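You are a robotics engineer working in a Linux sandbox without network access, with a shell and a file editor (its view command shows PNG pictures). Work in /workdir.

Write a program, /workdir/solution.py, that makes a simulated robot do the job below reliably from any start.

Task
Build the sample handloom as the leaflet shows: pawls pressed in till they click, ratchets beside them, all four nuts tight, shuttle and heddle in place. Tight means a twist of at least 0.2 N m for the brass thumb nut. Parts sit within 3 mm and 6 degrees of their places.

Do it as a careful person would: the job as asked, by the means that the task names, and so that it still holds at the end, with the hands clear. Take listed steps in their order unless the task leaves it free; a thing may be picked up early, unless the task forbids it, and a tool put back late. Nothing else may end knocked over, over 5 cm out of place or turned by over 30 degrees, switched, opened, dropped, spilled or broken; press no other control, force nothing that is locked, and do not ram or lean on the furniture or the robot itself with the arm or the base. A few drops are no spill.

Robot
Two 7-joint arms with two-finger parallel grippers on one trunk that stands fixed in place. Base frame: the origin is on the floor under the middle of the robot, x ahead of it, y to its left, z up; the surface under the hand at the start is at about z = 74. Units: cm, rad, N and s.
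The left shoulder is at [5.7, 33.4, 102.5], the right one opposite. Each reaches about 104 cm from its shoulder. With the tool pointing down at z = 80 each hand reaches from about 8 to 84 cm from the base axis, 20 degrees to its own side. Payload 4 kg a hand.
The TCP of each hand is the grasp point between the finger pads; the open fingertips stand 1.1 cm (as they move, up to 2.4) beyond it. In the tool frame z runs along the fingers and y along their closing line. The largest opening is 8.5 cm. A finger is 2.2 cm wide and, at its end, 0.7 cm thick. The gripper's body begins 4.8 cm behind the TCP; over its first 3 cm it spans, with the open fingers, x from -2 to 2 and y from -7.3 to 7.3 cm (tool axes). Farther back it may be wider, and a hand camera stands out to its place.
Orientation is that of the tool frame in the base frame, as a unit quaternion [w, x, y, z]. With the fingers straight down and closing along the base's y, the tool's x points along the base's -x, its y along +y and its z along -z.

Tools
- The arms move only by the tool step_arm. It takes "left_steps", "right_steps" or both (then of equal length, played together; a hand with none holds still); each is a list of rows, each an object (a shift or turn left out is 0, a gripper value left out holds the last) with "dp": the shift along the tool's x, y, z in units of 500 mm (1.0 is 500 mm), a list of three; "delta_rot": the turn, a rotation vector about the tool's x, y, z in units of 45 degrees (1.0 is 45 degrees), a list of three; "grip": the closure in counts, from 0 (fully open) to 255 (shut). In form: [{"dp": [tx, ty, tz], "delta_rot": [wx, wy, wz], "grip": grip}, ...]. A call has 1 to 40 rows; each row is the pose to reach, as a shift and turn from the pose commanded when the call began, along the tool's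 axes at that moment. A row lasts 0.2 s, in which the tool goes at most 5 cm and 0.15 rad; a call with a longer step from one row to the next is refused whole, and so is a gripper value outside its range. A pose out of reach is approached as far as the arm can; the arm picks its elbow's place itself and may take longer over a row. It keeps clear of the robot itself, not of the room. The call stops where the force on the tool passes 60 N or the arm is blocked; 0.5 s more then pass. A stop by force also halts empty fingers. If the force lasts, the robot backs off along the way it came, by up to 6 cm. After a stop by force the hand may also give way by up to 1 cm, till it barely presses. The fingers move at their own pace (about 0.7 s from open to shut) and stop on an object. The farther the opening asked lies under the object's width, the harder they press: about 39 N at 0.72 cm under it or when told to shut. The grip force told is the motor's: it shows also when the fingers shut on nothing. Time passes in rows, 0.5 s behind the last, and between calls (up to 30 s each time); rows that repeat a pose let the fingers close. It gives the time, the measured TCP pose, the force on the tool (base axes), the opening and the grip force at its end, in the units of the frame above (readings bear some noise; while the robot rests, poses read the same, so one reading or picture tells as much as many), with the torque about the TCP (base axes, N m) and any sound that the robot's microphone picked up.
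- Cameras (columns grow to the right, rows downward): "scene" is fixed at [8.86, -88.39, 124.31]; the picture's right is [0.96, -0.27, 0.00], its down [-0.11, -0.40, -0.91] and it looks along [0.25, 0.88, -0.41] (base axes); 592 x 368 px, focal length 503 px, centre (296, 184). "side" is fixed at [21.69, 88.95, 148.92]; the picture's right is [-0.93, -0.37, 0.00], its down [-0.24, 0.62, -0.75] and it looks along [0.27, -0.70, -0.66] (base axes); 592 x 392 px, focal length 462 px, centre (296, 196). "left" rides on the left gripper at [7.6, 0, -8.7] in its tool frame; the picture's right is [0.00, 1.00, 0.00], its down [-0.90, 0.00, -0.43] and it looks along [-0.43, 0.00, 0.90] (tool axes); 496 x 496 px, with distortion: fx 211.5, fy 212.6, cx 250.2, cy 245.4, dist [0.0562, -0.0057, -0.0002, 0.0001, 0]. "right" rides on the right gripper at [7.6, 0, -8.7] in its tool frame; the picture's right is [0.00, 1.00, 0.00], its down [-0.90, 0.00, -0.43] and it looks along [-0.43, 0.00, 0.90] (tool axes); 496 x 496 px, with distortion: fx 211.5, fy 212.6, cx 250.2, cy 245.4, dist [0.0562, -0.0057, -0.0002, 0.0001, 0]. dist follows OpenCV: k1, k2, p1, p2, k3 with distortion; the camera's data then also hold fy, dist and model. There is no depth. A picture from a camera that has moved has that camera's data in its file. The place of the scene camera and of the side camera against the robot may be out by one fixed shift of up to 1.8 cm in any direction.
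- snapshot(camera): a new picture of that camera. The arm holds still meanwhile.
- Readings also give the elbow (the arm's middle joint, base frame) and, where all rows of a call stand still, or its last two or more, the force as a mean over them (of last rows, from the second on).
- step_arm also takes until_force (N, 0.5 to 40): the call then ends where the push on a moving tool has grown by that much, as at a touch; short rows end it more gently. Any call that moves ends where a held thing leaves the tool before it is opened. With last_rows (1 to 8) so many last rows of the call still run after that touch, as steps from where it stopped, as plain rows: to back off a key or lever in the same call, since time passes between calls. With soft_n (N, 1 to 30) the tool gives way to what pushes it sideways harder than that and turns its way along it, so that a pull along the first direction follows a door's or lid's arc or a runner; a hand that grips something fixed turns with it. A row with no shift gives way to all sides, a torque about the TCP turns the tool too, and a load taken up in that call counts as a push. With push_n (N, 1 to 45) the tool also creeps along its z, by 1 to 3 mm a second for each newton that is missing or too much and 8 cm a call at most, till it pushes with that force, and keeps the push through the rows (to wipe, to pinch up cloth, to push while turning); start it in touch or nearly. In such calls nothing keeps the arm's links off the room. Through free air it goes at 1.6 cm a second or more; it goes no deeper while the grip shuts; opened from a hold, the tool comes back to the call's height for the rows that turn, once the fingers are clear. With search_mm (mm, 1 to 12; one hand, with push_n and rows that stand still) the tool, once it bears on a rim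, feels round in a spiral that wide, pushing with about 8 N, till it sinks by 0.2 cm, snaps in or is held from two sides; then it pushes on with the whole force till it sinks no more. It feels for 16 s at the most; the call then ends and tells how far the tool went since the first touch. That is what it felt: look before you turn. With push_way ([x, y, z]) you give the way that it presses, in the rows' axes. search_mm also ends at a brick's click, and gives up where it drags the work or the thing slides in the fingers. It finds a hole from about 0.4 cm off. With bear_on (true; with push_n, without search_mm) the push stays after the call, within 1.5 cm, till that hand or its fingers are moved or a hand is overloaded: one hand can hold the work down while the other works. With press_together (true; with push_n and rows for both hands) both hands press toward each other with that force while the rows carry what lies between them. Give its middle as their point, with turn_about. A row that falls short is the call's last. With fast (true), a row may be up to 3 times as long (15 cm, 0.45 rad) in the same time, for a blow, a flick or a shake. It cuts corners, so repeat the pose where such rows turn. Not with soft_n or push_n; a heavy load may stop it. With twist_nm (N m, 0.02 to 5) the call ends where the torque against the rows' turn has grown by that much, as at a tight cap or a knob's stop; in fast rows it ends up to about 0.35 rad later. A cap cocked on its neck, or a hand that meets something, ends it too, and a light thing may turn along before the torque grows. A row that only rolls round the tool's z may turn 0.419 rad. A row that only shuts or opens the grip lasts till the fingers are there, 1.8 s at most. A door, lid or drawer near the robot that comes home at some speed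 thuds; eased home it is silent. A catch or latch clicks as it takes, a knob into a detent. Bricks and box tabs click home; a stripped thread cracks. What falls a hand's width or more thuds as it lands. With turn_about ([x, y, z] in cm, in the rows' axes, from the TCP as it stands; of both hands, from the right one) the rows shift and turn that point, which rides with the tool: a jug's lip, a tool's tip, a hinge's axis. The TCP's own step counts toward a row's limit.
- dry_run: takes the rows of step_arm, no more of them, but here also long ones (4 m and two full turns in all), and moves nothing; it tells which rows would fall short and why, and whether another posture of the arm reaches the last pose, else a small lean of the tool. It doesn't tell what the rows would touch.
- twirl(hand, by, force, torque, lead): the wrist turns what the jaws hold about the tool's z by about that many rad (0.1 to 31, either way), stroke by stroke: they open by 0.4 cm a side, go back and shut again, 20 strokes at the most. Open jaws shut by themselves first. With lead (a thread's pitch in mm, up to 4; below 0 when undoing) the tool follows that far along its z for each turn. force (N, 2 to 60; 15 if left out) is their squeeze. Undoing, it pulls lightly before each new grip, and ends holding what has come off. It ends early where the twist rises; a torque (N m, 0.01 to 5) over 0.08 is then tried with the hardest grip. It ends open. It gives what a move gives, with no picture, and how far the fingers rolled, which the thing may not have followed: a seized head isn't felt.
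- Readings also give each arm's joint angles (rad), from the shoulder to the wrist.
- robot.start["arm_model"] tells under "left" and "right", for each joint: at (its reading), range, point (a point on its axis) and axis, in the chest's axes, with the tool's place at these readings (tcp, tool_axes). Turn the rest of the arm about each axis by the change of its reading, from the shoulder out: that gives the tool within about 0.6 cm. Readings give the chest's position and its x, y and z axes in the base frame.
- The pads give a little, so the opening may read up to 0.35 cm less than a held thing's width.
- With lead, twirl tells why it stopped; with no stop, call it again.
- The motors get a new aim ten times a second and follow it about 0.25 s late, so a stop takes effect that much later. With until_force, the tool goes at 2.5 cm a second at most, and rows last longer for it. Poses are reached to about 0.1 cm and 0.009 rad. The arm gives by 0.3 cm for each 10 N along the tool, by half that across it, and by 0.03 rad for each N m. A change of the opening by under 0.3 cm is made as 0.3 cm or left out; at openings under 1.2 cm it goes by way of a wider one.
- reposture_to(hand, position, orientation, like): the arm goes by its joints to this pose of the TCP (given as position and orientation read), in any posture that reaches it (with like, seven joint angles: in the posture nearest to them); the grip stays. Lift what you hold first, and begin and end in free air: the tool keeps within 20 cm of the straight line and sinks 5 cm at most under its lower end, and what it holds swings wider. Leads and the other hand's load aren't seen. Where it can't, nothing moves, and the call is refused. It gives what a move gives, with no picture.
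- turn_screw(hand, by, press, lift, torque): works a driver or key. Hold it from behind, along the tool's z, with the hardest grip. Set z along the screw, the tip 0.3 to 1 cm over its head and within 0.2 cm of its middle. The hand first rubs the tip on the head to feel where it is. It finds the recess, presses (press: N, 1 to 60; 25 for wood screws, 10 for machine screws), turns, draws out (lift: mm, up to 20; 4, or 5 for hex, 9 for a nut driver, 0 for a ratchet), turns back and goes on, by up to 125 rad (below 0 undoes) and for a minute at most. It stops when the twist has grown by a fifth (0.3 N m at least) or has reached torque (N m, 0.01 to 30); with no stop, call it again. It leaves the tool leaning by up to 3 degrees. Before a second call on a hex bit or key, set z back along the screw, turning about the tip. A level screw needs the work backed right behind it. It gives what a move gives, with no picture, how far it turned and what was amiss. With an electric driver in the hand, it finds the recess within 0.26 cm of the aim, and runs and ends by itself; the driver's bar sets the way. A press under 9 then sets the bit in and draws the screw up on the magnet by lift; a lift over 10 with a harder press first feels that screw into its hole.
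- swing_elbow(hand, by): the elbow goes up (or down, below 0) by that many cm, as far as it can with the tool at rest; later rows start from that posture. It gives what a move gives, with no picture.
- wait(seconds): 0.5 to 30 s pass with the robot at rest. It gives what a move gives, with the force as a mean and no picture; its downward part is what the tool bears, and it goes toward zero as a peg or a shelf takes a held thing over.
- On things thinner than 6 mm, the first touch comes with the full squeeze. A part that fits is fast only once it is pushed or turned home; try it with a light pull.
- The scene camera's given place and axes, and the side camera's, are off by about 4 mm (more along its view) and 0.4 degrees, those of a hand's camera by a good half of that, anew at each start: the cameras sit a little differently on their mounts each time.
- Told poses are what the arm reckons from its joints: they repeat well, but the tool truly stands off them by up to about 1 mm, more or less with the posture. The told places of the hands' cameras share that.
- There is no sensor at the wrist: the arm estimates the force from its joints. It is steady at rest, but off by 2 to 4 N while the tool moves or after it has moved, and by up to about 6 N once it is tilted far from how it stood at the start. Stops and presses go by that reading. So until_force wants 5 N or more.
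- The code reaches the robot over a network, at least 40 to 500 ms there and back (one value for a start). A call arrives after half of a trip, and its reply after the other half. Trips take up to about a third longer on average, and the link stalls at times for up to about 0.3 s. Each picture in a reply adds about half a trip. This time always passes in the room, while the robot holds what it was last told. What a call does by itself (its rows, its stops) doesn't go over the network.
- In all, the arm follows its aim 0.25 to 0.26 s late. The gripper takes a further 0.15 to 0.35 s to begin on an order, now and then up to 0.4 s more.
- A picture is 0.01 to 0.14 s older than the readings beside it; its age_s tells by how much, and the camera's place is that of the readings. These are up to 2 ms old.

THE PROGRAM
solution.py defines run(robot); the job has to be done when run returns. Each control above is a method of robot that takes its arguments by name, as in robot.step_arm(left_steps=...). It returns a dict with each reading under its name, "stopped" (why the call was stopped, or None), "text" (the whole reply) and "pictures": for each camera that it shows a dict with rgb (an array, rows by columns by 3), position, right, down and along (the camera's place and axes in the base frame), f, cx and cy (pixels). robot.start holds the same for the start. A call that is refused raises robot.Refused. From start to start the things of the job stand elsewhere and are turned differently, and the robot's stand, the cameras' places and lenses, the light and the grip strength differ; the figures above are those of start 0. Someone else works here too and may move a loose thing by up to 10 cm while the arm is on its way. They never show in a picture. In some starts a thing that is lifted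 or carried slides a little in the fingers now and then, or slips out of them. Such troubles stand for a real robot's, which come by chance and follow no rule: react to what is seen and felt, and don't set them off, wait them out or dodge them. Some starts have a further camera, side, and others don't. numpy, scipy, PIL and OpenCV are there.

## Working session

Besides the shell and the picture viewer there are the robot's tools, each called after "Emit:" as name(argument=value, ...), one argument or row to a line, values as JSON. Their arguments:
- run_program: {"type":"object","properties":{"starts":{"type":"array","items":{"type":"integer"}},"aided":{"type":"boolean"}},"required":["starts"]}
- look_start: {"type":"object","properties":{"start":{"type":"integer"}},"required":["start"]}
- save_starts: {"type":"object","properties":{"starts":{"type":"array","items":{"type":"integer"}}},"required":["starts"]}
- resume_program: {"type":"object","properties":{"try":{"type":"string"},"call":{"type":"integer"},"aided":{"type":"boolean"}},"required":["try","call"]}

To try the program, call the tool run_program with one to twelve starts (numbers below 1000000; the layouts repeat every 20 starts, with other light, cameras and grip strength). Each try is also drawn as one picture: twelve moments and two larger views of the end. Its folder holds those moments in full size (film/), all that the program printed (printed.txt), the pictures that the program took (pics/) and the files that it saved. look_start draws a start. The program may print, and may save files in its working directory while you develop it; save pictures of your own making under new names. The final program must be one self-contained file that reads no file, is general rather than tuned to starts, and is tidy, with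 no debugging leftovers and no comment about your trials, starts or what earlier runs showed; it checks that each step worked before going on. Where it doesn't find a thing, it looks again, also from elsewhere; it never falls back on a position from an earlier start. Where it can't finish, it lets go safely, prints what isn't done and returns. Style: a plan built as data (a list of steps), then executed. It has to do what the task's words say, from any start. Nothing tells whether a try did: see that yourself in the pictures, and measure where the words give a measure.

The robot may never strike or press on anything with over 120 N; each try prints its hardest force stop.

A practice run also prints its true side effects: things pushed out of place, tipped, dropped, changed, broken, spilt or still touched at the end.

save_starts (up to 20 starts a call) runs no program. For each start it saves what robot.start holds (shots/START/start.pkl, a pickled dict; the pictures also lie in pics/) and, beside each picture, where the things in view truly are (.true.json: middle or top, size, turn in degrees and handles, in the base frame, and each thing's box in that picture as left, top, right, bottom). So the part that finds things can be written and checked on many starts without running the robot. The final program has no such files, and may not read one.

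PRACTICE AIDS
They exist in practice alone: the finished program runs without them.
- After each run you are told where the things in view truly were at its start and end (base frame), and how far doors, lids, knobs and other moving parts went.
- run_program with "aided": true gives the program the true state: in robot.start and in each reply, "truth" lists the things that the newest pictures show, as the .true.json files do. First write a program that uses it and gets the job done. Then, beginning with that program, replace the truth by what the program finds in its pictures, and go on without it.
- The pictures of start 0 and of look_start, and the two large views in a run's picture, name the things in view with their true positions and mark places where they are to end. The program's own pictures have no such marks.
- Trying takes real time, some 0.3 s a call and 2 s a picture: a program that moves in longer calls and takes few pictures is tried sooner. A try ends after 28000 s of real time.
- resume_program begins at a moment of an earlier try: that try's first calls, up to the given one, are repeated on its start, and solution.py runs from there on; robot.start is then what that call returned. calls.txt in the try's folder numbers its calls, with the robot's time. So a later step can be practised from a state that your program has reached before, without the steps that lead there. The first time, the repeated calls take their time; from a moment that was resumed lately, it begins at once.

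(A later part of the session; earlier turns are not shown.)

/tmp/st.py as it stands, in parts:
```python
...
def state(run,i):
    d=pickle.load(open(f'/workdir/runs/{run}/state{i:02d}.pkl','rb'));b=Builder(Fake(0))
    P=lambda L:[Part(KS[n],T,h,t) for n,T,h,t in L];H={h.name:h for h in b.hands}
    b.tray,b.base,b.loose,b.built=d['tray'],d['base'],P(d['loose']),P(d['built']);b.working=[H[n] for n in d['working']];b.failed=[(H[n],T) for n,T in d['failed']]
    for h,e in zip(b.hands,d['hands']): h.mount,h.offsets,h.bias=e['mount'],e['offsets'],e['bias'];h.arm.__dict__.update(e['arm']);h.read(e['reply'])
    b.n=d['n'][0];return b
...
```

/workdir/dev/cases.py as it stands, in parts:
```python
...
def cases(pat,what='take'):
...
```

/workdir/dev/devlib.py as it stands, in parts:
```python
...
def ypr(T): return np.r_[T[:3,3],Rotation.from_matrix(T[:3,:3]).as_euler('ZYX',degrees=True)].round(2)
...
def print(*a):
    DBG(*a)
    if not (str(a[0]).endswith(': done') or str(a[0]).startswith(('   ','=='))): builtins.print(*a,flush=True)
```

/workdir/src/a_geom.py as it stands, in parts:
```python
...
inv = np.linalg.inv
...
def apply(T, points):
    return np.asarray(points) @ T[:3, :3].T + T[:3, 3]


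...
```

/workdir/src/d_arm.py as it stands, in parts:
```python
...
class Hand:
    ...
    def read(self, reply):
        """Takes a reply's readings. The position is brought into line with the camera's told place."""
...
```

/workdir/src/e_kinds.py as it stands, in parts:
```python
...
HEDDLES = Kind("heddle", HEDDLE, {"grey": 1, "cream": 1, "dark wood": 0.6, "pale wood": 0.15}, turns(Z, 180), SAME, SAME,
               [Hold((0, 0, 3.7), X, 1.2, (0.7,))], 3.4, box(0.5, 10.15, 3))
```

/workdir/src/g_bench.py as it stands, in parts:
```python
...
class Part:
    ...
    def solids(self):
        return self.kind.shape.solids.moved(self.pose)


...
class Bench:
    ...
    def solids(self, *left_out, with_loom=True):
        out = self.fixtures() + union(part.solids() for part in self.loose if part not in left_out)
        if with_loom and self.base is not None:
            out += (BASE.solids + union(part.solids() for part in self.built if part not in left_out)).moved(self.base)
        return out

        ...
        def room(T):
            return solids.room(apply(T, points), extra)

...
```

```bash
cd /workdir; cat src/j_build.py src/k_leaflet.py
```

```text
# ---------------------------------------------------------------- building

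THREAD_PITCH, NUT_TORQUE = 1.0, 0.3


@dataclass
class Step:
    """One part to put in, with its seat in the base's frame.

    It slides down till it stands off its seat by so much, and counts as down within the slack.
    The push is given in the grip; secure takes the part home and tells whether it got there.
    """
    name: str
    kind: Kind
    seat: np.ndarray
    slack: float = 0.45
    stands_off: float = 0.0
    push: float = 0.0
    secure: object = None


def squared(pose, hold):
    """A part's pose in the tool's frame once the pads have centred and squared it."""
    axis = pose[:3, :3] @ hold.axis
    out = spin(np.cross(axis, Y * np.sign(axis[1]))) @ pose
    pinched = apply(inv(pose), (0, 0, finger_tip(hold.width) - 0.7))
    pinched += hold.axis * (hold.axis @ (hold.point - pinched))
    out[:3, 3] = apply(pose, pinched) * (1, 0, 1) - out[:3, :3] @ pinched
    return out


class Builder(Finder):
    """Puts the parts together."""

    # -- taking and setting down

    def take(self, part, move, views):
        """Looks once more from just over the part, closes on it and lifts it straight up."""
        hand, kind, hold = move.hand, part.kind, move.grasp.hold
        self.travel(hand, move.start @ move.approach @ shift(0, 0, -STANDOFF), move.opening)
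        view, others = hand.look(), self.solids(part)
        level = levelled(kind, move.start)[1] < 1
        fit = fit_pose(views + [view], kind.shape, move.start, others,
                       leeway((0.02, 0.02, 5) if level else 3, 0.3), (4, 3, 2, 2))
        last = rate_pose([view], kind.shape, fit.pose, others)
        DBG('  take', hand.name, ypr(fit.pose), 'by', ypr(inv(move.start) @ fit.pose), fit.support, last.support, last.count)  #dbg
        if last.support < 0.33 and last.count > 12:
            raise Trouble(f"the {kind.name} is no longer where it was")
        tool = fit.pose @ move.approach
        hand.move(tool @ shift(0, 0, 0.5 - STANDOFF))
        hand.move(tool, 0.4, until_force=9)
        if gap(hand.pose, tool)[0] > 0.35:
            DBG('  blocked', ypr(inv(tool) @ hand.pose), hand.force)  #dbg
            raise Trouble(f"the fingers do not get round the {kind.name}")
        hand.grip(0)
        DBG('  held', hand.opening, ypr(inv(tool) @ hand.pose), hand.force)  #dbg
        if abs(hand.opening - hold.width) > 0.35:
            hand.grip(max(move.opening, hand.opening + LET_GO))
            raise Trouble(f"the {kind.name} is not squarely between the fingers")
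        self.loose.remove(part)
        self.held = Held(kind, squared(inv(hand.pose) @ fit.pose, hold), width=hold.width, origin=fit.pose)
        DBG('  ref'); hand.look()  #dbg
        on_loom = fit.pose[2, 3] > BASE_Z + 1.5 and gap(fit.pose, self.base)[0] < 18
        hand.lift(max(3, kind.entry + 1.5) if on_loom else 3)
        self.still_held()

    def check_hold(self, view):
        """Measures the part in the fingers, where it can only have slid along the pads.

        One picture tells little along its line of sight, so the part is taken to stay put that way.
        """
        hand, held = self.hand, self.held
        shape, T, others = held.kind.shape, hand.pose @ held.pose, self.solids()
        sight, pivot = frame(view.eye, hand.pose[:3, 1], T[:3, 3] - view.eye), hand.pose @ shift(0, 0, 1.5)
        best = still = fit_pose([view], shape, T, others, leeway(0.1, (0.02, 0.005, 0.01), sight), (3, 2, 2))
        jolts = [shift(0.5 * s * axis) for axis in (X, Z) for s in SIDES] + [turn(Y, angle) for angle in (-15, -6, 6, 15)]
        for guesses in ([T], [pivot @ jolt @ inv(pivot) @ T for jolt in jolts] + [T @ slide for slide in shape.slides()]):
            if best.support < 0.52:
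                fit = max((fit_pose([view], shape, guess, others, leeway((0.05, 4, 0.05), (0.5, 0.01, 0.06), sight),
                                    (10, 7, 5, 3, 2, 2)) for guess in guesses), key=lambda fit: fit.support)
                best = fit if fit.support > best.support + 0.17 else best
        DBG('  in hand', *((ypr(inv(pivot) @ f.pose @ inv(T) @ pivot)[[0, 2, 4]], f.support) for f in ([still] if best is still else [still, best])), still.count)  #dbg
        held.pose = inv(hand.pose) @ best.pose
        return gap(T, best.pose)

    def tool_for(self, pose, rise=0.0):
        return shift(0, 0, rise) @ pose @ inv(self.held.pose)

    def height_over(self, pose):
        return (self.hand.pose @ self.held.pose)[2, 3] - pose[2, 3]

    def lower(self, goal, entry, slack, search_mm=3):
        """Lets the held part down onto its goal, feeling for the way in where it bears on a rim."""
        hand = self.hand
        hand.move(self.tool_for(goal, entry + 0.6), 1.5)
        hand.move(self.tool_for(goal, entry + 0.4))
        hand.move(self.tool_for(goal, -0.4), 0.15, until_force=6)
        DBG('  lowered', (hand.pose @ self.held.pose - goal)[:3, 3], hand.force)  #dbg
        before = np.inf
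        while search_mm and slack < self.height_over(goal) < before - 0.3:
            self.still_held()
            before = self.height_over(goal)
            hand.press(8, 3, search_mm=search_mm)
            DBG('  searched', (hand.pose @ self.held.pose - goal)[:3, 3], brief(hand.reply)[17:200])  #dbg
        self.still_held()
        return self.height_over(goal) <= slack

    def let_go(self):
        """Opens the fingers and draws back. Returns the part, which is then a loose one."""
        DBG('  bottom'); self.hand.look()  #dbg
        hand, part = self.hand, Part(self.held.kind, self.hand.pose @ self.held.pose, handled=True)
        hand.grip(self.held.width + LET_GO)
        self.held = None
        self.loose.append(part)
        hand.draw_back(STANDOFF)
        return part

    def set_down(self, end, anyhow=False):
        kind = self.held.kind
        self.travel(self.hand, self.tool_for(end, 3))
        self.check_hold(self.hand.look())
        if not self.lower(end, 0.8 if kind.small else 1.8, 0.6, 0 if kind.small else 3) and not anyhow:
            self.hand.lift(2)
            raise Trouble("something is in the way on the felt")
        part = self.let_go()
        part.pose = kind.tidied(levelled(kind, part.pose)[0])

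    def put_aside(self, seat):
        """Sets the held part down on free felt, or else where it came from."""
        hand, held = self.hand, self.held
        planner = Planner(self, Part(held.kind, hand.pose @ held.pose))
        ends, index = (), None
        if held.kind.small:
            ends, costs = planner.resting_places(seat[:3, 3], [(np.eye(4), 0)] + [(rest, 4) for rest in held.kind.rests[1:]])
            tools = ends.reshape(-1, 4, 4) @ inv(held.pose)
            costs = costs + leaning(tools, 30, 62) + turning(tools, hand.pose)
            index = planner.easiest(hand, tools, costs, (held.width + LET_GO,), 3, 40)[1]
        end = held.origin if index is None else ends[index]
        self.trying = hand, self.tool_for(end)
        self.set_down(end, anyhow=True)

    # -- putting in

    def aim(self, seat, rise):
        """Brings the held part over its seat and measures both by the camera."""
        kind = self.held.kind
        for _ in range(3):
            self.travel(self.hand, self.tool_for(self.base @ seat, rise))
            view, before = self.hand.look(), self.base
            distance, angle = self.check_hold(view)
            if distance > (0.9 if kind.small else 2.5) or angle > 12:
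                raise Trouble(f"the {kind.name} has slid too far in the fingers")
            if not self.follow_loom([view], self.load()):
                self.find_loom()
            elif gap(before, self.base)[0] < 1:
                return
        raise Trouble("the loom does not stay in sight")

    def put_in(self, step, seat):
        """Puts the held part into its seat, aiming first from over the top of the loom."""
        hand, kind = self.hand, step.kind
        over_all = STUD_TOP + 2 - apply(seat, kind.shape.skin)[:, 2].min()
        if over_all > kind.entry + 3 and hand.arm.posture(self.tool_for(self.base @ seat, over_all + 1)) is not None:
            self.aim(seat, over_all)
        for attempt in range(4):
            self.aim(seat, kind.entry + 1.5)
            goal = shift(0, 0, step.stands_off) @ self.base @ seat
            if self.lower(goal, kind.entry - step.stands_off, step.slack, 3 + attempt // 2):
                if step.push and not hand.clicked and tilt_of(-hand.pose[:3, 2]) < 5:
                    hand.press(step.push)
                return
            hand.lift(kind.entry + 1.5 - self.height_over(self.base @ seat))
            self.still_held()
        raise Trouble(f"the {step.name} does not go in")

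    def stand_over(self, step, height, opening):
        """Takes the handier hand upright over the part just built. Returns the pose with its tips at this height."""
        def tool(y):
            return frame(apply(self.base @ step.seat, (height + finger_tip(opening)) * Z), y, -Z)

        planner, tools = Planner(self, self.built[-1]), np.array([tool(T[:3, 1]) for T in turns(Z, 30)])
        (_, index, _), hand = min(((planner.easiest(hand, tools, turning(tools, hand.pose) + (hand is not self.hand),
                                                    (opening,), STANDOFF, 25), hand) for hand in self.hands),
                                  key=lambda option: option[0][0])
        if index is None:
            raise Trouble(f"no hand gets at the {step.name} from above")
        self.call_on(hand)
        self.travel(hand, shift(0, 0, STANDOFF) @ tools[index], opening)
        if not self.follow_loom([hand.look()]):
            raise Trouble("the loom is not where it was")
        return tool(hand.pose[:3, 1])

    def press_home(self, step):
        """Presses on a pawl's top with the shut fingers till it clicks, unless it has already."""
        for force in (35, 45):
            if not any(hand.clicked for hand in self.hands):
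                tool = self.stand_over(step, 3, 0)
                self.hand.move(shift(0, 0, 1.2) @ tool, 1.5)
                self.hand.move(shift(0, 0, -0.3) @ tool, 0.15, until_force=7)
                self.hand.press(force, 8)
                self.hand.draw_back(STANDOFF)
                self.hand.grip(3)
                DBG('  pressed', force, self.hand.clicked)  #dbg
        return any(hand.clicked for hand in self.hands)

    def tighten(self, step):
        """Runs a nut down its thread till it is tight on its block."""
        opening = NUTS.holds[0].width + 1
        tool = self.stand_over(step, 0.1, opening)
        hand, rolled = self.hand, 0
        hand.move(shift(0, 0, STANDOFF - 1) @ tool)
        for _ in range(6):
            hand.move(tool, 0.4, until_force=12)
            reply = hand.call("twirl", hand=hand.name, by=25, lead=THREAD_PITCH, torque=NUT_TORQUE)
            rolled += reply.get("fingers rolled", 0)
            DBG('  twirled', (hand.pose - tool)[:3, 3], hand.force, brief(reply))  #dbg
            if hand.opening < opening - 0.5:
                hand.grip(opening)
            tight = "rose to the torque" in reply["text"]
            if tight and rolled > 30:
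                break
            tool = frame(tool[:3, 3] * Z + hand.pose[:3, 3] * (1, 1, 0), hand.pose[:3, 1], -Z)
            tool = at_height(tool, BASE_Z + step.seat[2, 3] + finger_tip(opening) + 0.1 - min(rolled, 25) / 90)
        hand.draw_back(STANDOFF)
        return tight and self.lies_in(self.built[-1], step.seat, 0.28)

    # -- the steps

    def choose(self, part, step):
        """The move to the seat, or one to the felt where that is much the easier. Tells which it is."""
        planner, seat = Planner(self, part), self.base @ step.seat
        if not planner.can_take():
            return Move(NEVER), False
        if part.kind is not step.kind:
            return planner.out_of_the_way(), False
        direct, detour = planner.to_seat(seat), 12 if part.handled else 2.5
        if direct.hand is None or part.kind.small and direct.cost > detour + 1.5:
            aside = planner.to_felt(seat)
            if aside.hand is not None and (direct.hand is None or aside.cost + detour < direct.cost):
                aside.cost += detour
                return aside, False
        return direct, True

    def attempt(self, step, part):
        """Takes one part on by one move. Returns whether it is then in its seat."""
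        move, views = self.choose(part, step)[0], None
        hand = move.hand or self.nearest_hand(part.pose[:3, 3])
        for _ in range(3):
            views = self.examine(hand, part, None if move.hand is None else move.start @ move.approach)
            if views is None:
                return False
            move, direct = self.choose(part, step)
            if move.hand in (hand, None):
                break
            hand = move.hand
        if move.hand is not self.hand:
            raise Trouble(f"no hand can take the {part.kind.name} as it lies")
        DBG('move', step.name, hand.name, direct, move.cost, ypr(move.start @ move.approach), ypr(move.end @ move.grasp.tool), move.grasp.hold.point, move.opening)  #dbg
        self.trying = hand, move.start @ move.approach
        self.take(part, move, views)
        self.trying = hand, move.end @ move.grasp.tool
        if not direct:
            self.set_down(move.end)
            return False
        seat = inv(self.base) @ move.end
        for each in self.hands:
            each.clicked = False
        self.put_in(step, seat)
        part, play = self.let_go(), 0.35 if step.secure else 0.2
        if not (step.push and hand.clicked or self.lies_in(part, shift(0, 0, step.stands_off) @ seat, play)):
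            raise Trouble(f"the {step.name} is not in its place")
        self.loose.remove(part)
        self.built.append(Part(step.kind, seat))
        return True

    def next_part(self, step):
        """The part that lies in the seat's way, else the easiest one for the step or one that hems that in."""
        seat = self.base @ step.seat
        if not any(part.kind is step.kind for part in self.loose):
            self.seek([step.kind], self.nearest_hand(seat[:3, 3]), seat[:3, 3])
        for part in self.loose:
            if part.solids().room(apply(seat, step.kind.shape.skin)) < 0.1:
                return part
        parts = [part for part in self.loose if part.kind is step.kind]
        costs = [self.choose(part, step)[0].cost + 2 * part.troubles - 3 * part.handled for part in parts]
        if min(costs) > 15:
            for part, other in itertools.product(parts, self.loose):
                if (other.kind.small and other.kind is not step.kind and gap(part.pose, other.pose)[0] < 14
                        and not Planner(self, part).can_take() and Planner(self, part, other).can_take()
                        and self.choose(other, step)[0].hand is not None):
                    return other
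        return parts[np.argmin(costs)]

    def install(self, step):
        """Does one step, going on from where things stand after each trouble."""
        placed, part, trouble, troubles = False, None, None, 0
        for _ in range(16):
            try:
                if trouble:
                    self.recover(step, part, trouble, afresh=troubles in (3, 6) and not placed)
                trouble = self.trying = None
                if not placed:
                    part = self.next_part(step)
                    placed = self.attempt(step, part)
                if placed and step.secure and not step.secure(self, step):
                    raise Trouble(f"the {step.name} has not gone home")
                if placed:
                    return
            except Trouble as error:
                print(f"{step.name}: {error}")
                trouble, troubles = error, troubles + (3 if isinstance(error, Lost) else 1)
                if troubles > 8:
                    break
        raise Unfinished(f"the {step.name} could not be put in")

    def recover(self, step, part, trouble, afresh):
        """Empties the hand, takes it clear and looks at what may have changed."""
        hand = self.hand
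        if self.trying and not isinstance(trouble, Slipped):
            self.failed.append(self.trying)
        self.trying = None
        if part in self.loose:
            part.troubles += 1
        if isinstance(trouble, Slipped):
            lost, self.held = self.held, None
            hand.move(shift(0, 0, 3) @ hand.pose, opening=5)
            self.seek([lost.kind], hand, apply(hand.pose, lost.pose[:3, 3]))
        elif self.held:
            self.put_aside(self.base @ step.seat)
        else:
            hand.draw_back(2)
        self.find_loom()
        if afresh:
            self.survey_again()

    def draw_base_near(self):
        """Slides the base a little where a stud is out of an upright hand's easy reach."""
        studs = apply(self.base, [(s * STUD_X, t * STUD_Y, 0) for s in SIDES for t in SIDES])
        part, things = Part(BASES, self.base), self.solids(with_loom=False).floors(False)

        def cost(step):
            reach = max(min(norm((stud + step - hand.arm.shoulder)[:2]) for hand in self.hands) for stud in studs)
            blocked = things.room(apply(shift(step) @ self.base, BASE.skin)) < 0.45
            return max(reach, 69) + 0.15 * norm(step) + NEVER * blocked

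        steps = [np.array((x, y, 0)) for x in np.arange(-3.3, 0.1, 0.3) for y in np.arange(-3, 3.1, 0.5) if np.hypot(x, y) < 4]
        step = min(steps, key=cost)
        if cost(np.zeros(3)) < 70.3 or cost(step) > cost(np.zeros(3)):
            return
        base, self.base = self.base, None
        move = Planner(self, part).best_move(np.array([shift(step) @ base]), most=40)
        self.base = base
        DBG('shift base', step, cost(step), move.cost)  #dbg
        if move.hand is None:
            raise Unfinished("the base is too far off")
        hand, tool = move.hand, move.start @ move.approach
        self.call_on(hand)
        self.travel(hand, tool @ shift(0, 0, -STANDOFF), move.opening)
        if self.follow_loom([hand.look()]):
            hand.move(self.base @ move.grasp.tool, 0.6, until_force=9)
            hand.grip(0)
            if abs(hand.opening - move.grasp.hold.width) < 0.35:
                before = hand.pose
                hand.move(shift(step) @ hand.pose, 0.4, until_force=20)
                self.base = shift((hand.pose - before)[:3, 3] * (1, 1, 0)) @ self.base
            hand.grip(move.grasp.hold.width + LET_GO)
            hand.draw_back(STANDOFF)
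        self.find_loom()

    def stand_clear(self):
        """Lets go of what is held, as low as it can, and takes both hands away."""
        if self.held:
            self.hand.move(at_height(self.hand.pose, TABLE_Z + 2), 0.3, until_force=7)
            self.let_go()
        for hand in self.working:
            self.rest(hand)


# ---------------------------------------------------------------- the leaflet

ENDS, FLANKS = {"back": 1, "front": -1}, {"left": 1, "right": -1}


def facing(s):
    return turn(Z, 0 if s > 0 else 180)


PLAN = [
    *(Step(f"{end} pawl", PAWLS, shift(s * SOCKET_X, SOCKET_Y, 1.9), stands_off=0.1, push=30, secure=Builder.press_home)
      for end, s in ENDS.items()),
    *(Step(f"{flank} cheek", CHEEKS, shift(0, t * STUD_Y, 2.5)) for flank, t in FLANKS.items()),
    Step("warp beam", WARP_BEAMS, shift(AXLE_X, 0, 4.72), slack=0.25),
    Step("cloth beam", CLOTH_BEAMS, shift(-AXLE_X, 0, 4.72), slack=0.25),
    *(Step(f"{end} {flank} bearing block", BEARINGS, shift(s * (STUD_X + 1.8), t * STUD_Y, 5.7) @ facing(s), slack=0.4)
      for flank, t in FLANKS.items() for end, s in ENDS.items()),
    *(Step(f"{end} {flank} nut", NUTS, shift(s * STUD_X, t * STUD_Y, 7.2), stands_off=0.62, secure=Builder.tighten)
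      for flank, t in FLANKS.items() for end, s in ENDS.items()),
    *(Step(f"{flank} heddle block", POSTS, shift(0, t * STUD_Y, 6.4) @ facing(t)) for flank, t in FLANKS.items()),
    Step("shuttle", SHUTTLES, shift(SHUTTLE_X, 0, 4.65), slack=0.25),
    Step("heddle", HEDDLES, shift(0, 0, 10.2)),
]


def run(robot):
    builder, to_do = Builder(robot), list(PLAN)
    try:
        builder.survey()
        builder.draw_base_near()
        while to_do:
            builder.install(to_do[0])
            print(f"{to_do.pop(0).name}: done")
            DBG('time', builder.hand.reply['time_s'], 'cpu', time.process_time(), 'MB', resource.getrusage(0).ru_maxrss // 1024)  #dbg
    except (Trouble, Unfinished) as reason:
        print(f"Stopped: {reason}. Not done: {', '.join(step.name for step in to_do)}.")
    try:
        builder.stand_clear()
    except Trouble as reason:
        print(f"The hands are not clear: {reason}.")
```

```bash
cd /workdir; ls dev; cat dev/dbg.py dev/log.py dev/cases.py dev/slides.py dev/t_survey.py dev/show.sh dev/res.sh dev/mk.sh dev/final.sh dev/sub.py; ls runs | tail -30; nproc; free -g; df -h /workdir
```

```text
ba.py
cal7.pkl
cases.py
dbg.py
devlib.py
e1.py
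e2.py
e3.py
e4.py
e5.py
e6.py
e7.py
e8.py
e9.py
exp.py
fake.py
final.sh
gt.py
ins.py
leafm.py
lib0.py
log.py
m1.py
m7.pkl
m7l.pkl
m7r.pkl
mk.sh
mont.py
ortho.py
res.sh
show.sh
slides.py
st.py
sub.py
t_hunt.py
t_sim.py
t_survey.py
t_top.py
import glob as _g, pickle, sys, os, time, resource
for _f in sorted(_g.glob('/workdir/src/[a-y]_*.py')): exec(compile(open(_f).read(),_f,'exec'))
np.set_printoptions(precision=3,suppress=True,linewidth=170)
CAMT=frame([7.6,0,-8.7],[-0.9022,0,-0.4313],[-0.4313,0,0.9022])
def oldview(f,mount=None,opening=8.52):
    pic=pickle.load(open(f+'.pkl','rb'))['pic']; v=View(pic,mount)
    v.blockers=(gripper(opening)).moved(v.told@inv(CAMT)); v.name=f.split('/')[-1]; return v
def draw(view,items,others=Solids(),sc=3,crop=True,size=None,reach=2):
    im=cv2.resize(view.rgb[...,::-1],None,fx=sc,fy=sc,interpolation=cv2.INTER_CUBIC); allp=[]
    for shape,T in items:
        e=match_edges(view,shape,T,others,reach); allp.append(view.project(apply(T,shape.skin)))
        for p,m,s in zip(e.pixels,e.misses,e.strengths):
            c=(0,255,0) if s*np.exp(-0.5*(m/0.8)**2)>0.5 else (255,255,0)
            cv2.circle(im,tuple(np.round(((p+0.5)*sc-0.5)*16).astype(int)),14,c,-1,cv2.LINE_AA,4)
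    if crop and allp:
        a=np.concatenate(allp); lo=np.clip(a.min(0)-12,0,480);hi=np.clip(a.max(0)+12,16,496)
        im=im[int(lo[1]*sc):int(hi[1]*sc),int(lo[0]*sc):int(hi[0]*sc)]
    im=cv2.rotate(im,cv2.ROTATE_180)
    if size:
        k=size/max(im.shape[:2]); im=cv2.resize(im,None,fx=k,fy=k,interpolation=cv2.INTER_AREA if k<1 else cv2.INTER_CUBIC)
    return im
def sheet(name,ims,W=1800):
    rows=[];cur=[]
    for im in ims:
        im=im[:,:W]
        if sum(i.shape[1] for i in cur)+im.shape[1]>W: rows.append(cur);cur=[]
        cur.append(im)
    rows.append(cur);out=[]
    for r in rows:
        h=max(i.shape[0] for i in r); a=np.hstack([cv2.copyMakeBorder(i,0,h-len(i),0,0,0) for i in r]); out.append(a)
    w=max(a.shape[1] for a in out)
    cv2.imwrite('/workdir/v/'+name+'.png',np.vstack([cv2.copyMakeBorder(a,0,0,0,w-a.shape[1],0) for a in out]))
def lines(views,shape,T,others=Solids(),reach=3,minn=8,thr=0.05):
    "per straight model edge: how far it should move (part frame)"
    G={}
    for v in views:
        e=match_edges(v,shape,T,others,reach); P=apply(inv(T),e.points);S=e.slopes@T[:3,:3]
        for p,s,m,w in zip(P,S,e.misses,e.strengths):
            a=np.argmin(abs(s)); 
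            if abs(s[a])>0.02*norm(s) or w<0.5 or (shape.solids.is_rod.any() and shape.solids[shape.solids.is_rod].distance(p)[0]<0.01): continue
            k=('xyz'[a],)+tuple(np.round(np.delete(p,a),2)+0.0); G.setdefault(k,[]).append((*np.delete(s,a),m))
    for k in sorted(G):
        A=np.array(G[k])
        if len(A)<minn: continue
        w=np.ones(len(A))
        for _ in range(10):
            N=(A[:,:2].T*w)@A[:,:2]+np.eye(2)*20;x=np.linalg.solve(N,(A[:,:2].T*w)@A[:,2]);r=A[:,2]-A[:,:2]@x;w=1/(1+(r/0.5)**2)
        if (abs(x)>thr).any(): print(k[0],np.array(k[1:]),'->',(np.array(k[1:])+x).round(2),'n',len(A),'sd',np.sqrt(np.diag(inv(N))).round(2),'r %.2f'%np.median(abs(r)))
def ypr(T): return np.r_[T[:3,3],Rotation.from_matrix(T[:3,:3]).as_euler('ZYX',degrees=True)].round(2)
PIC=dict(f=211.5,fy=212.6,cx=250.2,cy=245.4,dist=(0.0562,-0.0057))
def load(f):
    d=pickle.load(open(f if f.endswith('.pkl') else f+'.pkl','rb')); T=d['told']
    v=View(dict(PIC,rgb=cv2.imdecode(d['rgb'],1),position=T[:3,3],down=T[:3,1],along=T[:3,2]),d['mount'],Solids(*d['blockers'])); v.d=d; return v
def raw(v,sc=1.2,c=None,r=None):
    im=v.rgb[...,::-1]
    if c is not None:
        u=np.round(v.project(np.array(c,float))).astype(int); im=cv2.copyMakeBorder(im,r,r,r,r,0)[u[1]:u[1]+2*r,u[0]:u[0]+2*r]
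    return cv2.rotate(cv2.resize(im,None,fx=sc,fy=sc,interpolation=cv2.INTER_CUBIC),cv2.ROTATE_180)
def ortho(view,o,u,v,nu,nv,S=40,g=1):
    a=(np.arange(int(nu*S))+0.5)/S-nu/2;b=nv/2-(np.arange(int(nv*S))+0.5)/S
    A,B=np.meshgrid(a,b);W=np.array(o,float)+A[...,None]*np.array(u,float)+B[...,None]*np.array(v,float)
    uv=view.project(W).astype(np.float32)
    im=cv2.remap(view.rgb,uv[...,0],uv[...,1],cv2.INTER_CUBIC)[...,::-1].copy()
    ks=[k for k in range(-int(nu/2),int(nu/2)+1) if k%g==0];js=[k for k in range(-int(nv/2),int(nv/2)+1) if k%g==0]
    for k in ks:
        x=int((k+nu/2)*S); cv2.putText(im,str(k),(x-6,12),0,0.35,(0,255,255),1)
        for j in js: y=int((nv/2-j)*S); im[max(y-1,0):y+1,max(x-1,0):x+1]=(0,255,0)
    for j in js: cv2.putText(im,str(j),(2,int((nv/2-j)*S)+4),0,0.35,(0,255,255),1)
    return im
def DBG(*a): pass
class Fake:
    def __init__(s,k): s.start=pickle.load(open(f'/workdir/shots/{k}/start.pkl','rb'))
_n=[0,0];_G={}
_look=Hand.look
def look(s):
    v=_look(s);_n[0]+=1;b=_G.get('b');keep(v,'v%03d'%_n[0],tool=s.pose,hand=s.name,opening=s.opening,truth=_G.get('truth'),base=b and b.base,held=b and b.held and (b.held.kind.name,b.held.pose));print('    [v%03d c%d]'%(_n[0],_n[1]));return v
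Hand.look=look
class Counted:
    def __init__(s,r): s.r=r;s.start=r.start;s.Refused=r.Refused
    def __getattr__(s,k):
        f=getattr(s.r,k)
        def g(**a):
            _n[1]+=1;rep=f(**a);_G['truth']=rep.get('truth')
            if 'heard' in rep['text'] or rep.get('stopped') and not ('until_force' in a or 'push_n' in a or k=='twirl') or 'short' in rep['text']: print('    !c%d'%_n[1],k,brief(rep)[:260])
            return rep
        return g
_K={k.name:k for k in (BASES,PAWLS,CHEEKS,CLOTH_BEAMS,WARP_BEAMS,BEARINGS,NUTS,POSTS,SHUTTLES,HEDDLES)}
def _dump(b,i):
    _G['b']=b
    P=lambda L:[(p.kind.name,p.pose,p.handled,p.troubles) for p in L]
    pickle.dump(dict(i=i,n=list(_n),tray=b.tray,base=b.base,loose=P(b.loose),built=P(b.built),working=[h.name for h in b.working],
        failed=[(h.name,T) for h,T in b.failed],hands=[dict(mount=h.mount,offsets=h.offsets,bias=h.bias,arm=h.arm.__dict__,reply={k:v for k,v in h.reply.items() if k not in('pictures','arm_model','truth')}) for h in b.hands]),open('state%02d.pkl'%i,'wb'))
    print('== state%02d at call %d'%(i,_n[1]))
def _restore(b,d):
    P=lambda L:[Part(_K[n],T,h,t) for n,T,h,t in L];H={h.name:h for h in b.hands}
    b.tray,b.base,b.loose,b.built=d['tray'],d['base'],P(d['loose']),P(d['built']);b.working=[H[n] for n in d['working']];b.failed=[(H[n],T) for n,T in d['failed']]
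    for h,e in zip(b.hands,d['hands']): h.mount,h.offsets,h.bias=e['mount'],e['offsets'],e['bias'];h.arm.__dict__.update(e['arm']);h.read(e['reply'])
_install=Builder.install
def install(s,step):
    _dump(s,PLAN.index(step) if step in PLAN else 99);return _install(s,step)
Builder.install=install
_run=run
RESUME=None
def run(robot):
    if RESUME:
        d=pickle.load(open(RESUME,'rb'));_n[:]=d['n'];c=Counted(robot);c.start=pickle.load(open('/workdir/shots/0/start.pkl','rb'))
        Builder.survey=lambda s:_restore(s,d);Builder.draw_base_near=lambda s:None;del PLAN[:d['i']]
        i0=d['i'];Builder.install=lambda s,step:(_dump(s,i0+PLAN.index(step)),_install(s,step))[1]
        return _run(c)
    _run(Counted(robot))
exec(open('/workdir/dev/st.py').read())
import re
def pose_of(a): 
    T=shift(a[:3]);T[:3,:3]=Rotation.from_euler('ZYX',a[3:6],degrees=True).as_matrix();return T
def cases(pat,what='take'):
    "yields run, state no, kind, view numbers (since the move before), pose"
    for d in sorted(_g.glob('/workdir/runs/'+pat)):
        f=d+'/log.txt' if os.path.exists(d+'/log.txt') else d+'/printed.txt';R=d.split('/')[-1];i=None;vs=[]
        for l in open(f):
            if l.startswith('== state'): i=int(l[8:10]);vs=[]
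            elif l.startswith('    [v'): vs.append(int(l[6:9]))
            elif l.startswith('examined'): kind=KS[l[9:l.index('[')-1]]
            elif l.startswith('  '+what) and i is not None:
                yield R,i,kind,list(vs),pose_of(np.array(l[l.index('[')+1:l.index(']')].split(),float))
exec(open('/workdir/dev/cases.py').read())
TN={'pawl':'ratchet pawl','cheek':'loom cheek','warp beam':'warp beam','cloth beam':'cloth beam','bearing block':'bearing block','thumb nut':'brass thumb nut','heddle block':'heddle block','shuttle':'orange stick shuttle','heddle':'rigid heddle'}
def raw_d(R,n): return pickle.load(open(f'/workdir/runs/{R}/v{n:03d}.pkl','rb'))
def carries(pat):
    "run, kind, [(view no, label, true shift in tool axes since ref, true tilt, believed shift, believed tilt)]"
    for d in sorted(_g.glob('/workdir/runs/'+pat)):
        R=d.split('/')[-1];L=open(d+'/log.txt').read().split('\n');cur=None
        for i,l in enumerate(L):
            if not l.startswith('    [v'): continue
            n=int(l[6:9]);D=raw_d(R,n)
            if L[i-1].startswith('  ref') or not D['held']:
                if cur: yield R,kind,cur
                cur=None
            if not D['held']: continue
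            kind=KS[D['held'][0]];P=D['tool']@D['held'][1];c=apply(P,(0,-1.45,0) if kind.shape is BEAM else (0,0,0))
            t=min([t for t in D['truth'] or [] if t['name']==TN[kind.name]],key=lambda t:norm(t['centre']-c),default=None)
            if t is not None and norm(t['centre']-c)>2.5: t=None
            if L[i-1].startswith('  ref'): cur=[];H0=D['held'][1];off=None if t is None else t['centre']-c;c0=apply(inv(D['tool']),c)
            if cur is None: continue
            P0=D['tool']@H0
            cur.append((n,L[i-1].strip()[:3] if L[i-1].strip()[:3] in('ref','bot') else 'aim',None if t is None or off is None else apply(inv(D['tool']),t['centre']-off)-c0,t and t['tilt'],round(tilt_of(P0[:3,2])),L[i+1].strip() if 'in hand' in L[i+1] else ''))
        if cur: yield R,kind,cur
if 'lib' not in globals():
  tot=0
  for R,kind,cur in carries(sys.argv[1]):
    tot+=1
    odd=[c for c in cur if c[2] is not None and c[1]=='aim' and (norm(c[2][[0,2]])>0.2 or kind.shape is not BEAM and min(abs(c[3]-c[4]),abs(180-c[3]-c[4]))>1.5) or c[5].count('(')>1]
    if odd:
        print(R[-2:],kind.name)
        for c in cur[1:]: print('    ',c[0],c[1],None if c[2] is None else c[2].round(2),c[3],c[4],c[5][8:])
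  print(tot)
exec(open('/workdir/dev/cases.py').read());exec(open('/workdir/dev/gt.py').read())
def survey_views(R):
    f=f'/workdir/runs/{R}/log.txt';f=f if os.path.exists(f) else f'/workdir/runs/{R}/printed.txt'
    b=state(R,0);out={};vs=[];H={h.name:h for h in b.hands}
    for l in open(f):
        if l.startswith('    [v'): vs.append(int(l[6:9]))
        if l.startswith('calibrated'):
            n=l.split()[1];k=vs[-1];out[n]=[V(R,i) for i in range(k-3,k+1+len(SWEEPS[n]))]
            for i,v in enumerate(out[n]):
                v.mount=H[n].mount
                if i<4: v.told[:3,3]+=H[n].bias
            if n=='left': break
    b.base=b.tray.copy();b.loose=[];return b,out
def judge(kind,T,G):
    g=min([g for g in G if g[1] is kind.shape],key=lambda g:gap(g[2],T)[0]);d=gap(g[2],T)[0];a=min(gap(g[2]@t,T)[1] for t in kind.twins)
    good=(d<0.7 or kind is NUTS and d>4) and (kind is NUTS and d>4 or ((a<4 or kind is NUTS and a<9) if g[3]<3 else min(abs(tilt_of(T[:3,2]*s)-g[3]) for s in ((1,-1) if kind is NUTS else (1,)))<6))
    return '' if good else '!%s %.2f/%.0f t%.0f~%d '%(kind.name[:9],d,a,tilt_of(T[:3,2]),g[3])
if __name__=='__main__' and 'lib' not in globals():
  DEBUG='-v' in sys.argv;only=[a for a in sys.argv[2:] if a!='-v']
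  for d in sorted(_g.glob('/workdir/runs/'+sys.argv[1])):
    R=d.split('/')[-1];k=int(R.split('start')[1])%20;b,VS=survey_views(R);G=gt(k);o=[];t0=time.process_time()
    def DBG(*a): global last;last.append(a[-1])
    for hand in b.hands[::-1]:
        for wanted in map(list,GROUPS[hand.name]):
            if only and not any(x in wanted[0].name for x in only): continue
            n=len(b.loose);last=[];b.collect(wanted,VS[hand.name],apply(b.tray,(0,30*hand.side,0)),np.array((30,28,0)))
            o.append(' '.join(judge(p.kind,p.pose,G)+('%.2f'%s)[1:] for p,s in zip(b.loose[n:],last))+''.join(' MISSING '+w.name for w in wanted))
    print(R,' | '.join(o),'%.0fs'%(time.process_time()-t0),flush=True)
show () 
{ 
    awk "/== state$2/,/== state$3/" runs/*$1/log.txt | sed 's/^    \[\(v[0-9]*\) c[0-9]*\]/\1/' | grep -v '^  ref\|^  bottom\|^time' | cut -c1-${4:-170} | awk '/^v[0-9]+$/{if(!p)printf "%s-",$0; p=$0; next} {if(p)printf "%s ",p; p=""; print}'
}
#!/bin/bash
# res.sh RUN NN : build a solution.py that resumes from runs/RUN/stateNN.pkl
cd /workdir; echo "RESUME='/workdir/runs/$1/state$2.pkl'" > /tmp/res.py; dev/mk.sh dev/log.py /tmp/res.py $3; grep "== state$2" runs/$1/log.txt
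#!/bin/bash
# mk.sh experiment.py : library + dev helpers + experiment -> solution.py
cd /workdir; cat src/[a-y]_*.py dev/devlib.py "$@" > solution.py; python3 -m py_compile solution.py
#!/bin/bash
cd /workdir; cat src/[a-y]_*.py | grep -v '#dbg$' > solution.py; python3 -m py_compile solution.py
def sub(f,a,b):
    f='/workdir/src/'+f+('' if f.endswith('.py') else '.py');s=open(f).read(); assert s.count(a)==1,(f,s.count(a),a); open(f,'w').write(s.replace(a,b))
013_start17
013_start19
013_start3
014_start19
015_start0
015_start10
015_start15
015_start17
015_start3
015_start4
016_start7
017_start7
018_start20
018_start21
018_start22
018_start23
018_start30
018_start32
018_start34
018_start39
019_start40
020_start42
020_start43
020_start45
020_start51
020_start54
020_start56
020_start57
020_start59
020_start66
2
               total        used        free      shared  buff/cache   available
Mem:               3           0           2           0           1           3
Swap:              0           0           0
Filesystem      Size  Used Avail Use% Mounted on
/dev/vda        252G  4.9G   77G   6% /
```

```bash
cd /workdir; cat dev/st.py dev/gt.py dev/devlib.py; export OMP_NUM_THREADS=1; (time python3 dev/t_survey.py '0[12][890]_*' heddle -v) 2>&1 | grep -v 'block\|cheek' | cut -c1-220
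```

```text
exec(open('/workdir/dev/dbg.py').read())
KS={k.name:k for k in (BASES,PAWLS,CHEEKS,CLOTH_BEAMS,WARP_BEAMS,BEARINGS,NUTS,POSTS,SHUTTLES,HEDDLES)}
def state(run,i):
    d=pickle.load(open(f'/workdir/runs/{run}/state{i:02d}.pkl','rb'));b=Builder(Fake(0))
    P=lambda L:[Part(KS[n],T,h,t) for n,T,h,t in L];H={h.name:h for h in b.hands}
    b.tray,b.base,b.loose,b.built=d['tray'],d['base'],P(d['loose']),P(d['built']);b.working=[H[n] for n in d['working']];b.failed=[(H[n],T) for n,T in d['failed']]
    for h,e in zip(b.hands,d['hands']): h.mount,h.offsets,h.bias=e['mount'],e['offsets'],e['bias'];h.arm.__dict__.update(e['arm']);h.read(e['reply'])
    b.n=d['n'][0];return b
def V(run,n): return load(f'/workdir/runs/{run}/v{n:03d}')
import json,glob
RUNS={0:'015_start0',3:'015_start3',4:'015_start4',10:'015_start10',15:'015_start15',17:'015_start17',19:'014_start19'}
def truth(k):
    tr={}
    for f in glob.glob(f'/workdir/shots/{k%20}/pics/*.true.json'):
        for t in json.load(open(f))['things']: tr[(t['name'],tuple(t['centre']))]=t
    return list(tr.values())
def views(k,tag): return [load(f) for f in sorted(glob.glob(f'/workdir/runs/{RUNS[k]}/{tag}*.pkl'))]
def gt(k):
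    "rough true poses in my frames; tilted ones flagged"
    out=[]
    for t in truth(k):
        n,c,y,tl=t['name'],np.array(t['centre']),t['yaw'],t['tilt']
        if n=='bearing block': out.append(('bearing',BEARING,shift(c)@turn(Z,y+90),tl))
        elif n=='heddle block': out.append(('post',POST,shift(c)@turn(Z,y-90),tl))
        elif n=='loom cheek': out.append(('cheek',CHEEK,shift(c)@turn(Z,y+90),tl))
        elif n=='brass thumb nut': out.append(('nut',NUT,shift(c),tl))
        elif n=='ratchet pawl': out.append(('pawl',PAWL,shift(c)@turn(Z,y+90),tl))
        elif n=='rigid heddle': out.append(('heddle',HEDDLE,shift(c)@turn(Z,y+90),tl))
        elif n.endswith('shuttle'): out.append(('shuttle',SHUTTLE,shift(c)@turn(Z,y+90),tl))
        elif n.endswith('beam'): out.append((n.split()[0],BEAM,shift(c+(-1.45,0,0))@turn(Z,90),0))
    return out


import pickle, time, resource
np.set_printoptions(precision=2,suppress=True,linewidth=170)
def ypr(T): return np.r_[T[:3,3],Rotation.from_matrix(T[:3,:3]).as_euler('ZYX',degrees=True)].round(2)
def brief(rep):
    skip=('left_','right_','chest','left joints','right joints')
    return ' | '.join(l for l in rep['text'].split('\n') if not l.startswith(skip))
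def keep(view,name,**kw):
    pickle.dump(dict(rgb=cv2.imencode('.png',view.rgb)[1],told=view.told,mount=view.mount.copy(),blockers=(view.blockers.poses,view.blockers.halves,view.blockers.is_rod),**kw),open(name+'.pkl','wb'))
def down(x,y,z,yaw=0): return shift(x,y,z)@turn(Z,yaw)@DOWN
def fmt(a):
    if isinstance(a,(float,np.floating)): return '%.2f'%a
    if isinstance(a,np.ndarray): return '['+' '.join(('%.2f'%x).rstrip('0').rstrip('.') for x in np.ravel(a)+0.0)+']'
    if isinstance(a,tuple): return '('+' '.join(fmt(x) for x in a)+')'
    return str(a)
import builtins
def DBG(*a): builtins.print(*[fmt(x) for x in a],file=open('log.txt','a'))
def print(*a):
    DBG(*a)
    if not (str(a[0]).endswith(': done') or str(a[0]).startswith(('   ','=='))): builtins.print(*a,flush=True)
Traceback (most recent call last):
  File "/workdir/dev/t_survey.py", line 21, in <module>
    R=d.split('/')[-1];k=int(R.split('start')[1])%20;b,VS=survey_views(R);G=gt(k);o=[];t0=time.process_time()
                                                          ~~~~~~~~~~~~^^^
  File "/workdir/dev/t_survey.py", line 4, in survey_views
    b=state(R,0);out={};vs=[];H={h.name:h for h in b.hands}
  File "<string>", line 4, in state
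FileNotFoundError: [Errno 2] No such file or directory: '/workdir/runs/010_start7/state00.pkl'

real	0m1.219s
user	0m0.624s
sys	0m0.202s
```

```bash
cd /workdir; for r in runs/019* runs/020*; do echo $r; grep '^found' $r/log.txt | head -18 | awk '{k=$2; printf "%s:%s ", substr(k,1,4) substr($3,1,2), $NF} END{print ""}'; done; grep -h '^found heddle \[' runs/0{19,20}*/log.txt; cat dev/t_sim.py | head -60
```

```text
runs/019_start40
clotbe:0.70 warpbe:0.69 shut[4:0.80 pawl[2:0.72 pawl[2:0.71 thumnu:0.75 thumnu:0.72 thumnu:0.76 thumnu:0.82 chee[4:0.82 chee[4:0.77 bearbl:0.75 bearbl:0.71 bearbl:0.76 bearbl:0.79 heddbl:0.75 heddbl:0.78 hedd[4:0.71 
runs/020_start42
clotbe:0.68 warpbe:0.67 shut[6:0.61 pawl[4:0.76 pawl[4:0.79 thumnu:0.73 thumnu:0.76 thumnu:0.52 thumnu:0.75 hedd[6:0.72 chee[6:0.83 chee[6:0.81 bearbl:0.82 bearbl:0.83 bearbl:0.84 bearbl:0.79 heddbl:0.78 heddbl:0.82 
runs/020_start43
clotbe:0.66 warpbe:0.66 shut[4:0.71 pawl[3:0.67 pawl[3:0.67 thumnu:0.78 thumnu:0.75 thumnu:0.67 thumnu:0.56 hedd[4:0.72 chee[4:0.86 chee[4:0.86 bearbl:0.81 bearbl:0.81 bearbl:0.83 bearbl:0.82 heddbl:0.80 heddbl:0.86 
runs/020_start45
clotbe:0.63 warpbe:0.65 shut[6:0.74 pawl[4:0.73 pawl[4:0.73 thumnu:0.84 thumnu:0.73 thumnu:0.64 thumnu:0.87 chee[6:0.78 chee[6:0.77 bearbl:0.79 bearbl:0.81 bearbl:0.79 heddbl:0.71 bearbl:0.69 heddbl:0.73 hedd[6:0.67 
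runs/020_start51
clotbe:0.67 warpbe:0.64 shut[4:0.83 pawl[2:0.67 pawl[2:0.64 thumnu:0.87 thumnu:0.86 thumnu:0.87 thumnu:0.82 chee[4:0.83 chee[4:0.81 bearbl:0.85 bearbl:0.80 bearbl:0.72 bearbl:0.57 heddbl:0.85 heddbl:0.75 shut[4:0.75 
runs/020_start54
clotbe:0.72 warpbe:0.71 shut[4:0.77 pawl[3:0.74 pawl[3:0.77 thumnu:0.78 thumnu:0.78 thumnu:0.72 thumnu:0.77 hedd[6:0.43 chee[4:0.87 chee[5:0.69 bearbl:0.83 bearbl:0.74 heddbl:0.79 heddbl:0.80 bearbl:0.82 bearbl:0.80 
runs/020_start56
clotbe:0.73 warpbe:0.74 shut[6:0.83 pawl[4:0.79 pawl[4:0.76 thumnu:0.88 thumnu:0.87 thumnu:0.91 thumnu:0.66 hedd[6:0.70 chee[6:0.85 chee[6:0.84 bearbl:0.85 bearbl:0.85 bearbl:0.83 bearbl:0.84 heddbl:0.81 heddbl:0.81 
runs/020_start57
clotbe:0.64 warpbe:0.58 shut[5:0.72 pawl[4:0.68 pawl[4:0.63 thumnu:0.79 thumnu:0.72 thumnu:0.70 thumnu:0.60 hedd[5:0.69 chee[5:0.72 chee[5:0.74 bearbl:0.77 bearbl:0.85 bearbl:0.77 bearbl:0.77 heddbl:0.70 heddbl:0.68 
runs/020_start59
clotbe:0.70 warpbe:0.65 shut[4:0.83 pawl[2:0.75 pawl[2:0.69 thumnu:0.75 thumnu:0.73 thumnu:0.77 thumnu:0.81 chee[4:0.68 chee[4:0.63 bearbl:0.76 bearbl:0.68 bearbl:0.64 bearbl:0.70 heddbl:0.61 heddbl:0.64 hedd[6:0.55 
runs/020_start66
clotbe:0.59 warpbe:0.60 shut[4:0.68 pawl[3:0.63 pawl[3:0.62 thumnu:0.79 thumnu:0.69 thumnu:0.78 thumnu:0.72 chee[4:0.70 chee[4:0.67 bearbl:0.77 bearbl:0.71 bearbl:0.53 bearbl:0.69 heddbl:0.68 heddbl:0.82 bearbl:0.72 
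found heddle [44.45 35.28 79.11 90.06 0.03 0.08] 0.71
found heddle [63.43 7.01 79.77 -0.41 -0.03 -0.58] 0.42
found heddle [64.51 4.84 82.5 -0.74 -1.76 -0.39] 0.45
found heddle [61.72 16.3 78.55 0.01 3.34 1.02] 0.45
found heddle [43.51 2.53 82.75 -19.41 0 0] 0.42
found heddle [64.44 35.4 79.18 -90.11 -0.1 0.03] 0.72
found heddle [49.36 30.4 79.17 -89.98 -0.18 0] 0.72
found heddle [64.57 30.38 79.16 90.01 0.07 -0.09] 0.67
found heddle [68.06 11.46 82.62 -5.53 -0.55 -2.4] 0.43
found heddle [64.45 20.49 79.19 -90.02 -0.06 0] 0.70
found heddle [59.56 30.43 79.14 90.11 -0.08 0.02] 0.69
found heddle [60.32 -2.46 78.3 -1.15 2.18 1.77] 0.55
exec(open('/workdir/dev/dbg.py').read());exec(open('/workdir/dev/gt.py').read());exec(open('/workdir/dev/fake.py').read())
def brief(r): return ''
KN={'bearing':BEARINGS,'post':POSTS,'cheek':CHEEKS,'nut':NUTS,'pawl':PAWLS,'heddle':HEDDLES,'shuttle':SHUTTLES,'cloth':CLOTH_BEAMS,'warp':WARP_BEAMS,'green':CLOTH_BEAMS,'cream':WARP_BEAMS}
def fit_pose(views,shape,guess,*a,**k): return Fit(guess,0.8,100)
def rate_pose(views,shape,T,*a): return Fit(T,0.8,100)
def settle(kind,views,g,*a): return Fit(g[0],0.8,100)
def fit_mount(v,s,T,*a): return T
class S2(Sim):
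    def gripped(s,n,w):
        s.h[n]['w']=w if w>0 or not s.want else s.want
    want=0
    def step_arm(s,**k):
        r=Sim.step_arm(s,**k)
        if 'push_n' in k: r['text']='heard: snap'
        return r
    def twirl(s,hand,**k):
        s.t+=160;r=s.reply();r['text']='rose to the torque';r['fingers rolled']=38;return r
def _lower(s,goal,*a): s.hand.move(s.tool_for(goal),0.3);return True
Builder.lower=_lower
V='-v' in sys.argv
for k in [int(a) for a in sys.argv[1:] if a!='-v'] or range(20):
    t0=time.process_time();R=S2(k);G=gt(k)
    C=np.mean([T[:3,3] for n,_,T,_ in G if n=='pawl'],0)+(17,9.8,0);B=shift(C[0],C[1],BASE_Z)
    P=[]
    for n,sh,T,tl in G:
        if any(m==n and norm(T[:3,3]-U[:3,3])<0.5 for m,U in P): continue
        if n=='post' and tl>60: T=T@turn(X,90)
        P.append((n,T))
    nuts=[T for n,T in P if n=='nut'];rng=np.random.default_rng(k)
    while sum(n=='nut' for n,_ in P)<4:
        T=shift(C[0]+rng.uniform(-18,10),C[1]+rng.uniform(-43,-38),75.6)
        if all(norm(T[:3,3]-U[:3,3])>3.5 for n,U in P): P.append(('nut',T))
    def hunt(wanted,views,region,solids):
        if wanted[0] is BASES: return [(BASES,Fit(B,0.8,100))]
        return [(KN[n],Fit(T,0.8,100)) for n,T in P if KN[n] in wanted]
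    log=[]
    def DBG(*a):
        if a[0]=='move':
            log.append('%s:%s%s%.1f'%(''.join(w[0] for w in a[1].split()),a[2][0].upper(),'' if a[3] else '*',a[4]))
            if V: print(a)
        if a[0]=='shift base': log.append('shift%s %.1f'%(a[1][:2].round(1),a[2]));R.want=5.5
    _take=Builder.__dict__.get('_take',Builder.take);Builder._take=_take
    def take(s,part,move,views): R.want=move.grasp.hold.width;return _take(s,part,move,views)
    Builder.take=take
    import io,contextlib;o=io.StringIO()
    with contextlib.redirect_stdout(sys.stdout if V else o): run(R)
    print(k,C[:2].round(1),'t%.0f cpu%.0f'%(R.t,time.process_time()-t0),R.n,' '.join(log),[l for l in o.getvalue().split('\n') if l and not l.endswith('done')][:4],flush=True)
```

```bash
cd /workdir; cat > /tmp/t.py <<'E'
exec(open('/workdir/dev/cases.py').read())
from collections import defaultdict
D=defaultdict(list)
for d in sorted(_g.glob('/workdir/runs/0[12][890]_start[2-6]?')):
    R=d.split('/')[-1];b=state(R,0)
    for p in b.loose:
        D[p.kind.name].append(round(b.solids(p).room(apply(p.pose,p.kind.shape.skin)),2))
        if p.kind is HEDDLES: print(R,ypr(inv(b.tray)@p.pose))
for k,v in D.items(): print(k,np.sort(v)[[0,1,2,3,-3,-2,-1]])
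E
python3 /tmp/t.py
```

```text
018_start20 [-0.02 28.19  2.71 89.88 -0.04 -0.02]
018_start21 [ -0.    28.12   2.77 -90.04   0.01  -0.03]
018_start22 [-0.09 28.15  2.78 90.12  0.06 -0.01]
018_start23 [ 0.08 28.17  2.66 90.19  0.02 -0.  ]
018_start30 [-0.1  28.11  2.67 89.98  0.59  0.11]
018_start32 [ 0.18 28.19  2.77 89.74  0.06  0.03]
018_start34 [ -0.05  28.2    2.56 -89.71  -0.06   0.01]
018_start39 [-0.08 28.13  2.76 90.06  0.01 -0.01]
019_start40 [ 0.04 28.2   2.71 89.98  0.03  0.08]
020_start42 [  0.06  28.16   2.78 -90.23  -0.1    0.03]
020_start43 [  0.08  28.16   2.77 -90.13  -0.18   0.  ]
020_start45 [-0.18 28.17  2.76 90.28  0.07 -0.09]
020_start54 [18.67  9.35  6.22 -5.61 -0.55 -2.4 ]
020_start56 [  0.04  28.21   2.79 -90.18  -0.06  -0.  ]
020_start57 [-0.13 28.18  2.74 90.41 -0.08  0.02]
020_start59 [15.93  0.37  1.9  -0.89  2.18  1.77]
cloth beam [-0.5  -0.5  -0.5  -0.49 -0.38 -0.36 -0.29]
warp beam [-0.5  -0.5  -0.49 -0.49 -0.4  -0.37 -0.34]
shuttle [-0.21 -0.16 -0.15 -0.15 -0.01 -0.01  0.17]
pawl [-0.8  -0.76 -0.76 -0.74 -0.57 -0.55 -0.51]
thumb nut [-0.79 -0.5  -0.45 -0.39  0.07  0.07  0.18]
heddle [-2.26 -1.1  -0.24 -0.16 -0.03 -0.02 -0.01]
cheek [-0.16 -0.09 -0.07 -0.07  0.01  0.03  0.03]
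bearing block [-0.46 -0.35 -0.29 -0.21  0.03  0.04  0.04]
heddle block [-0.62 -0.6  -0.6  -0.21  0.    0.    0.03]
```

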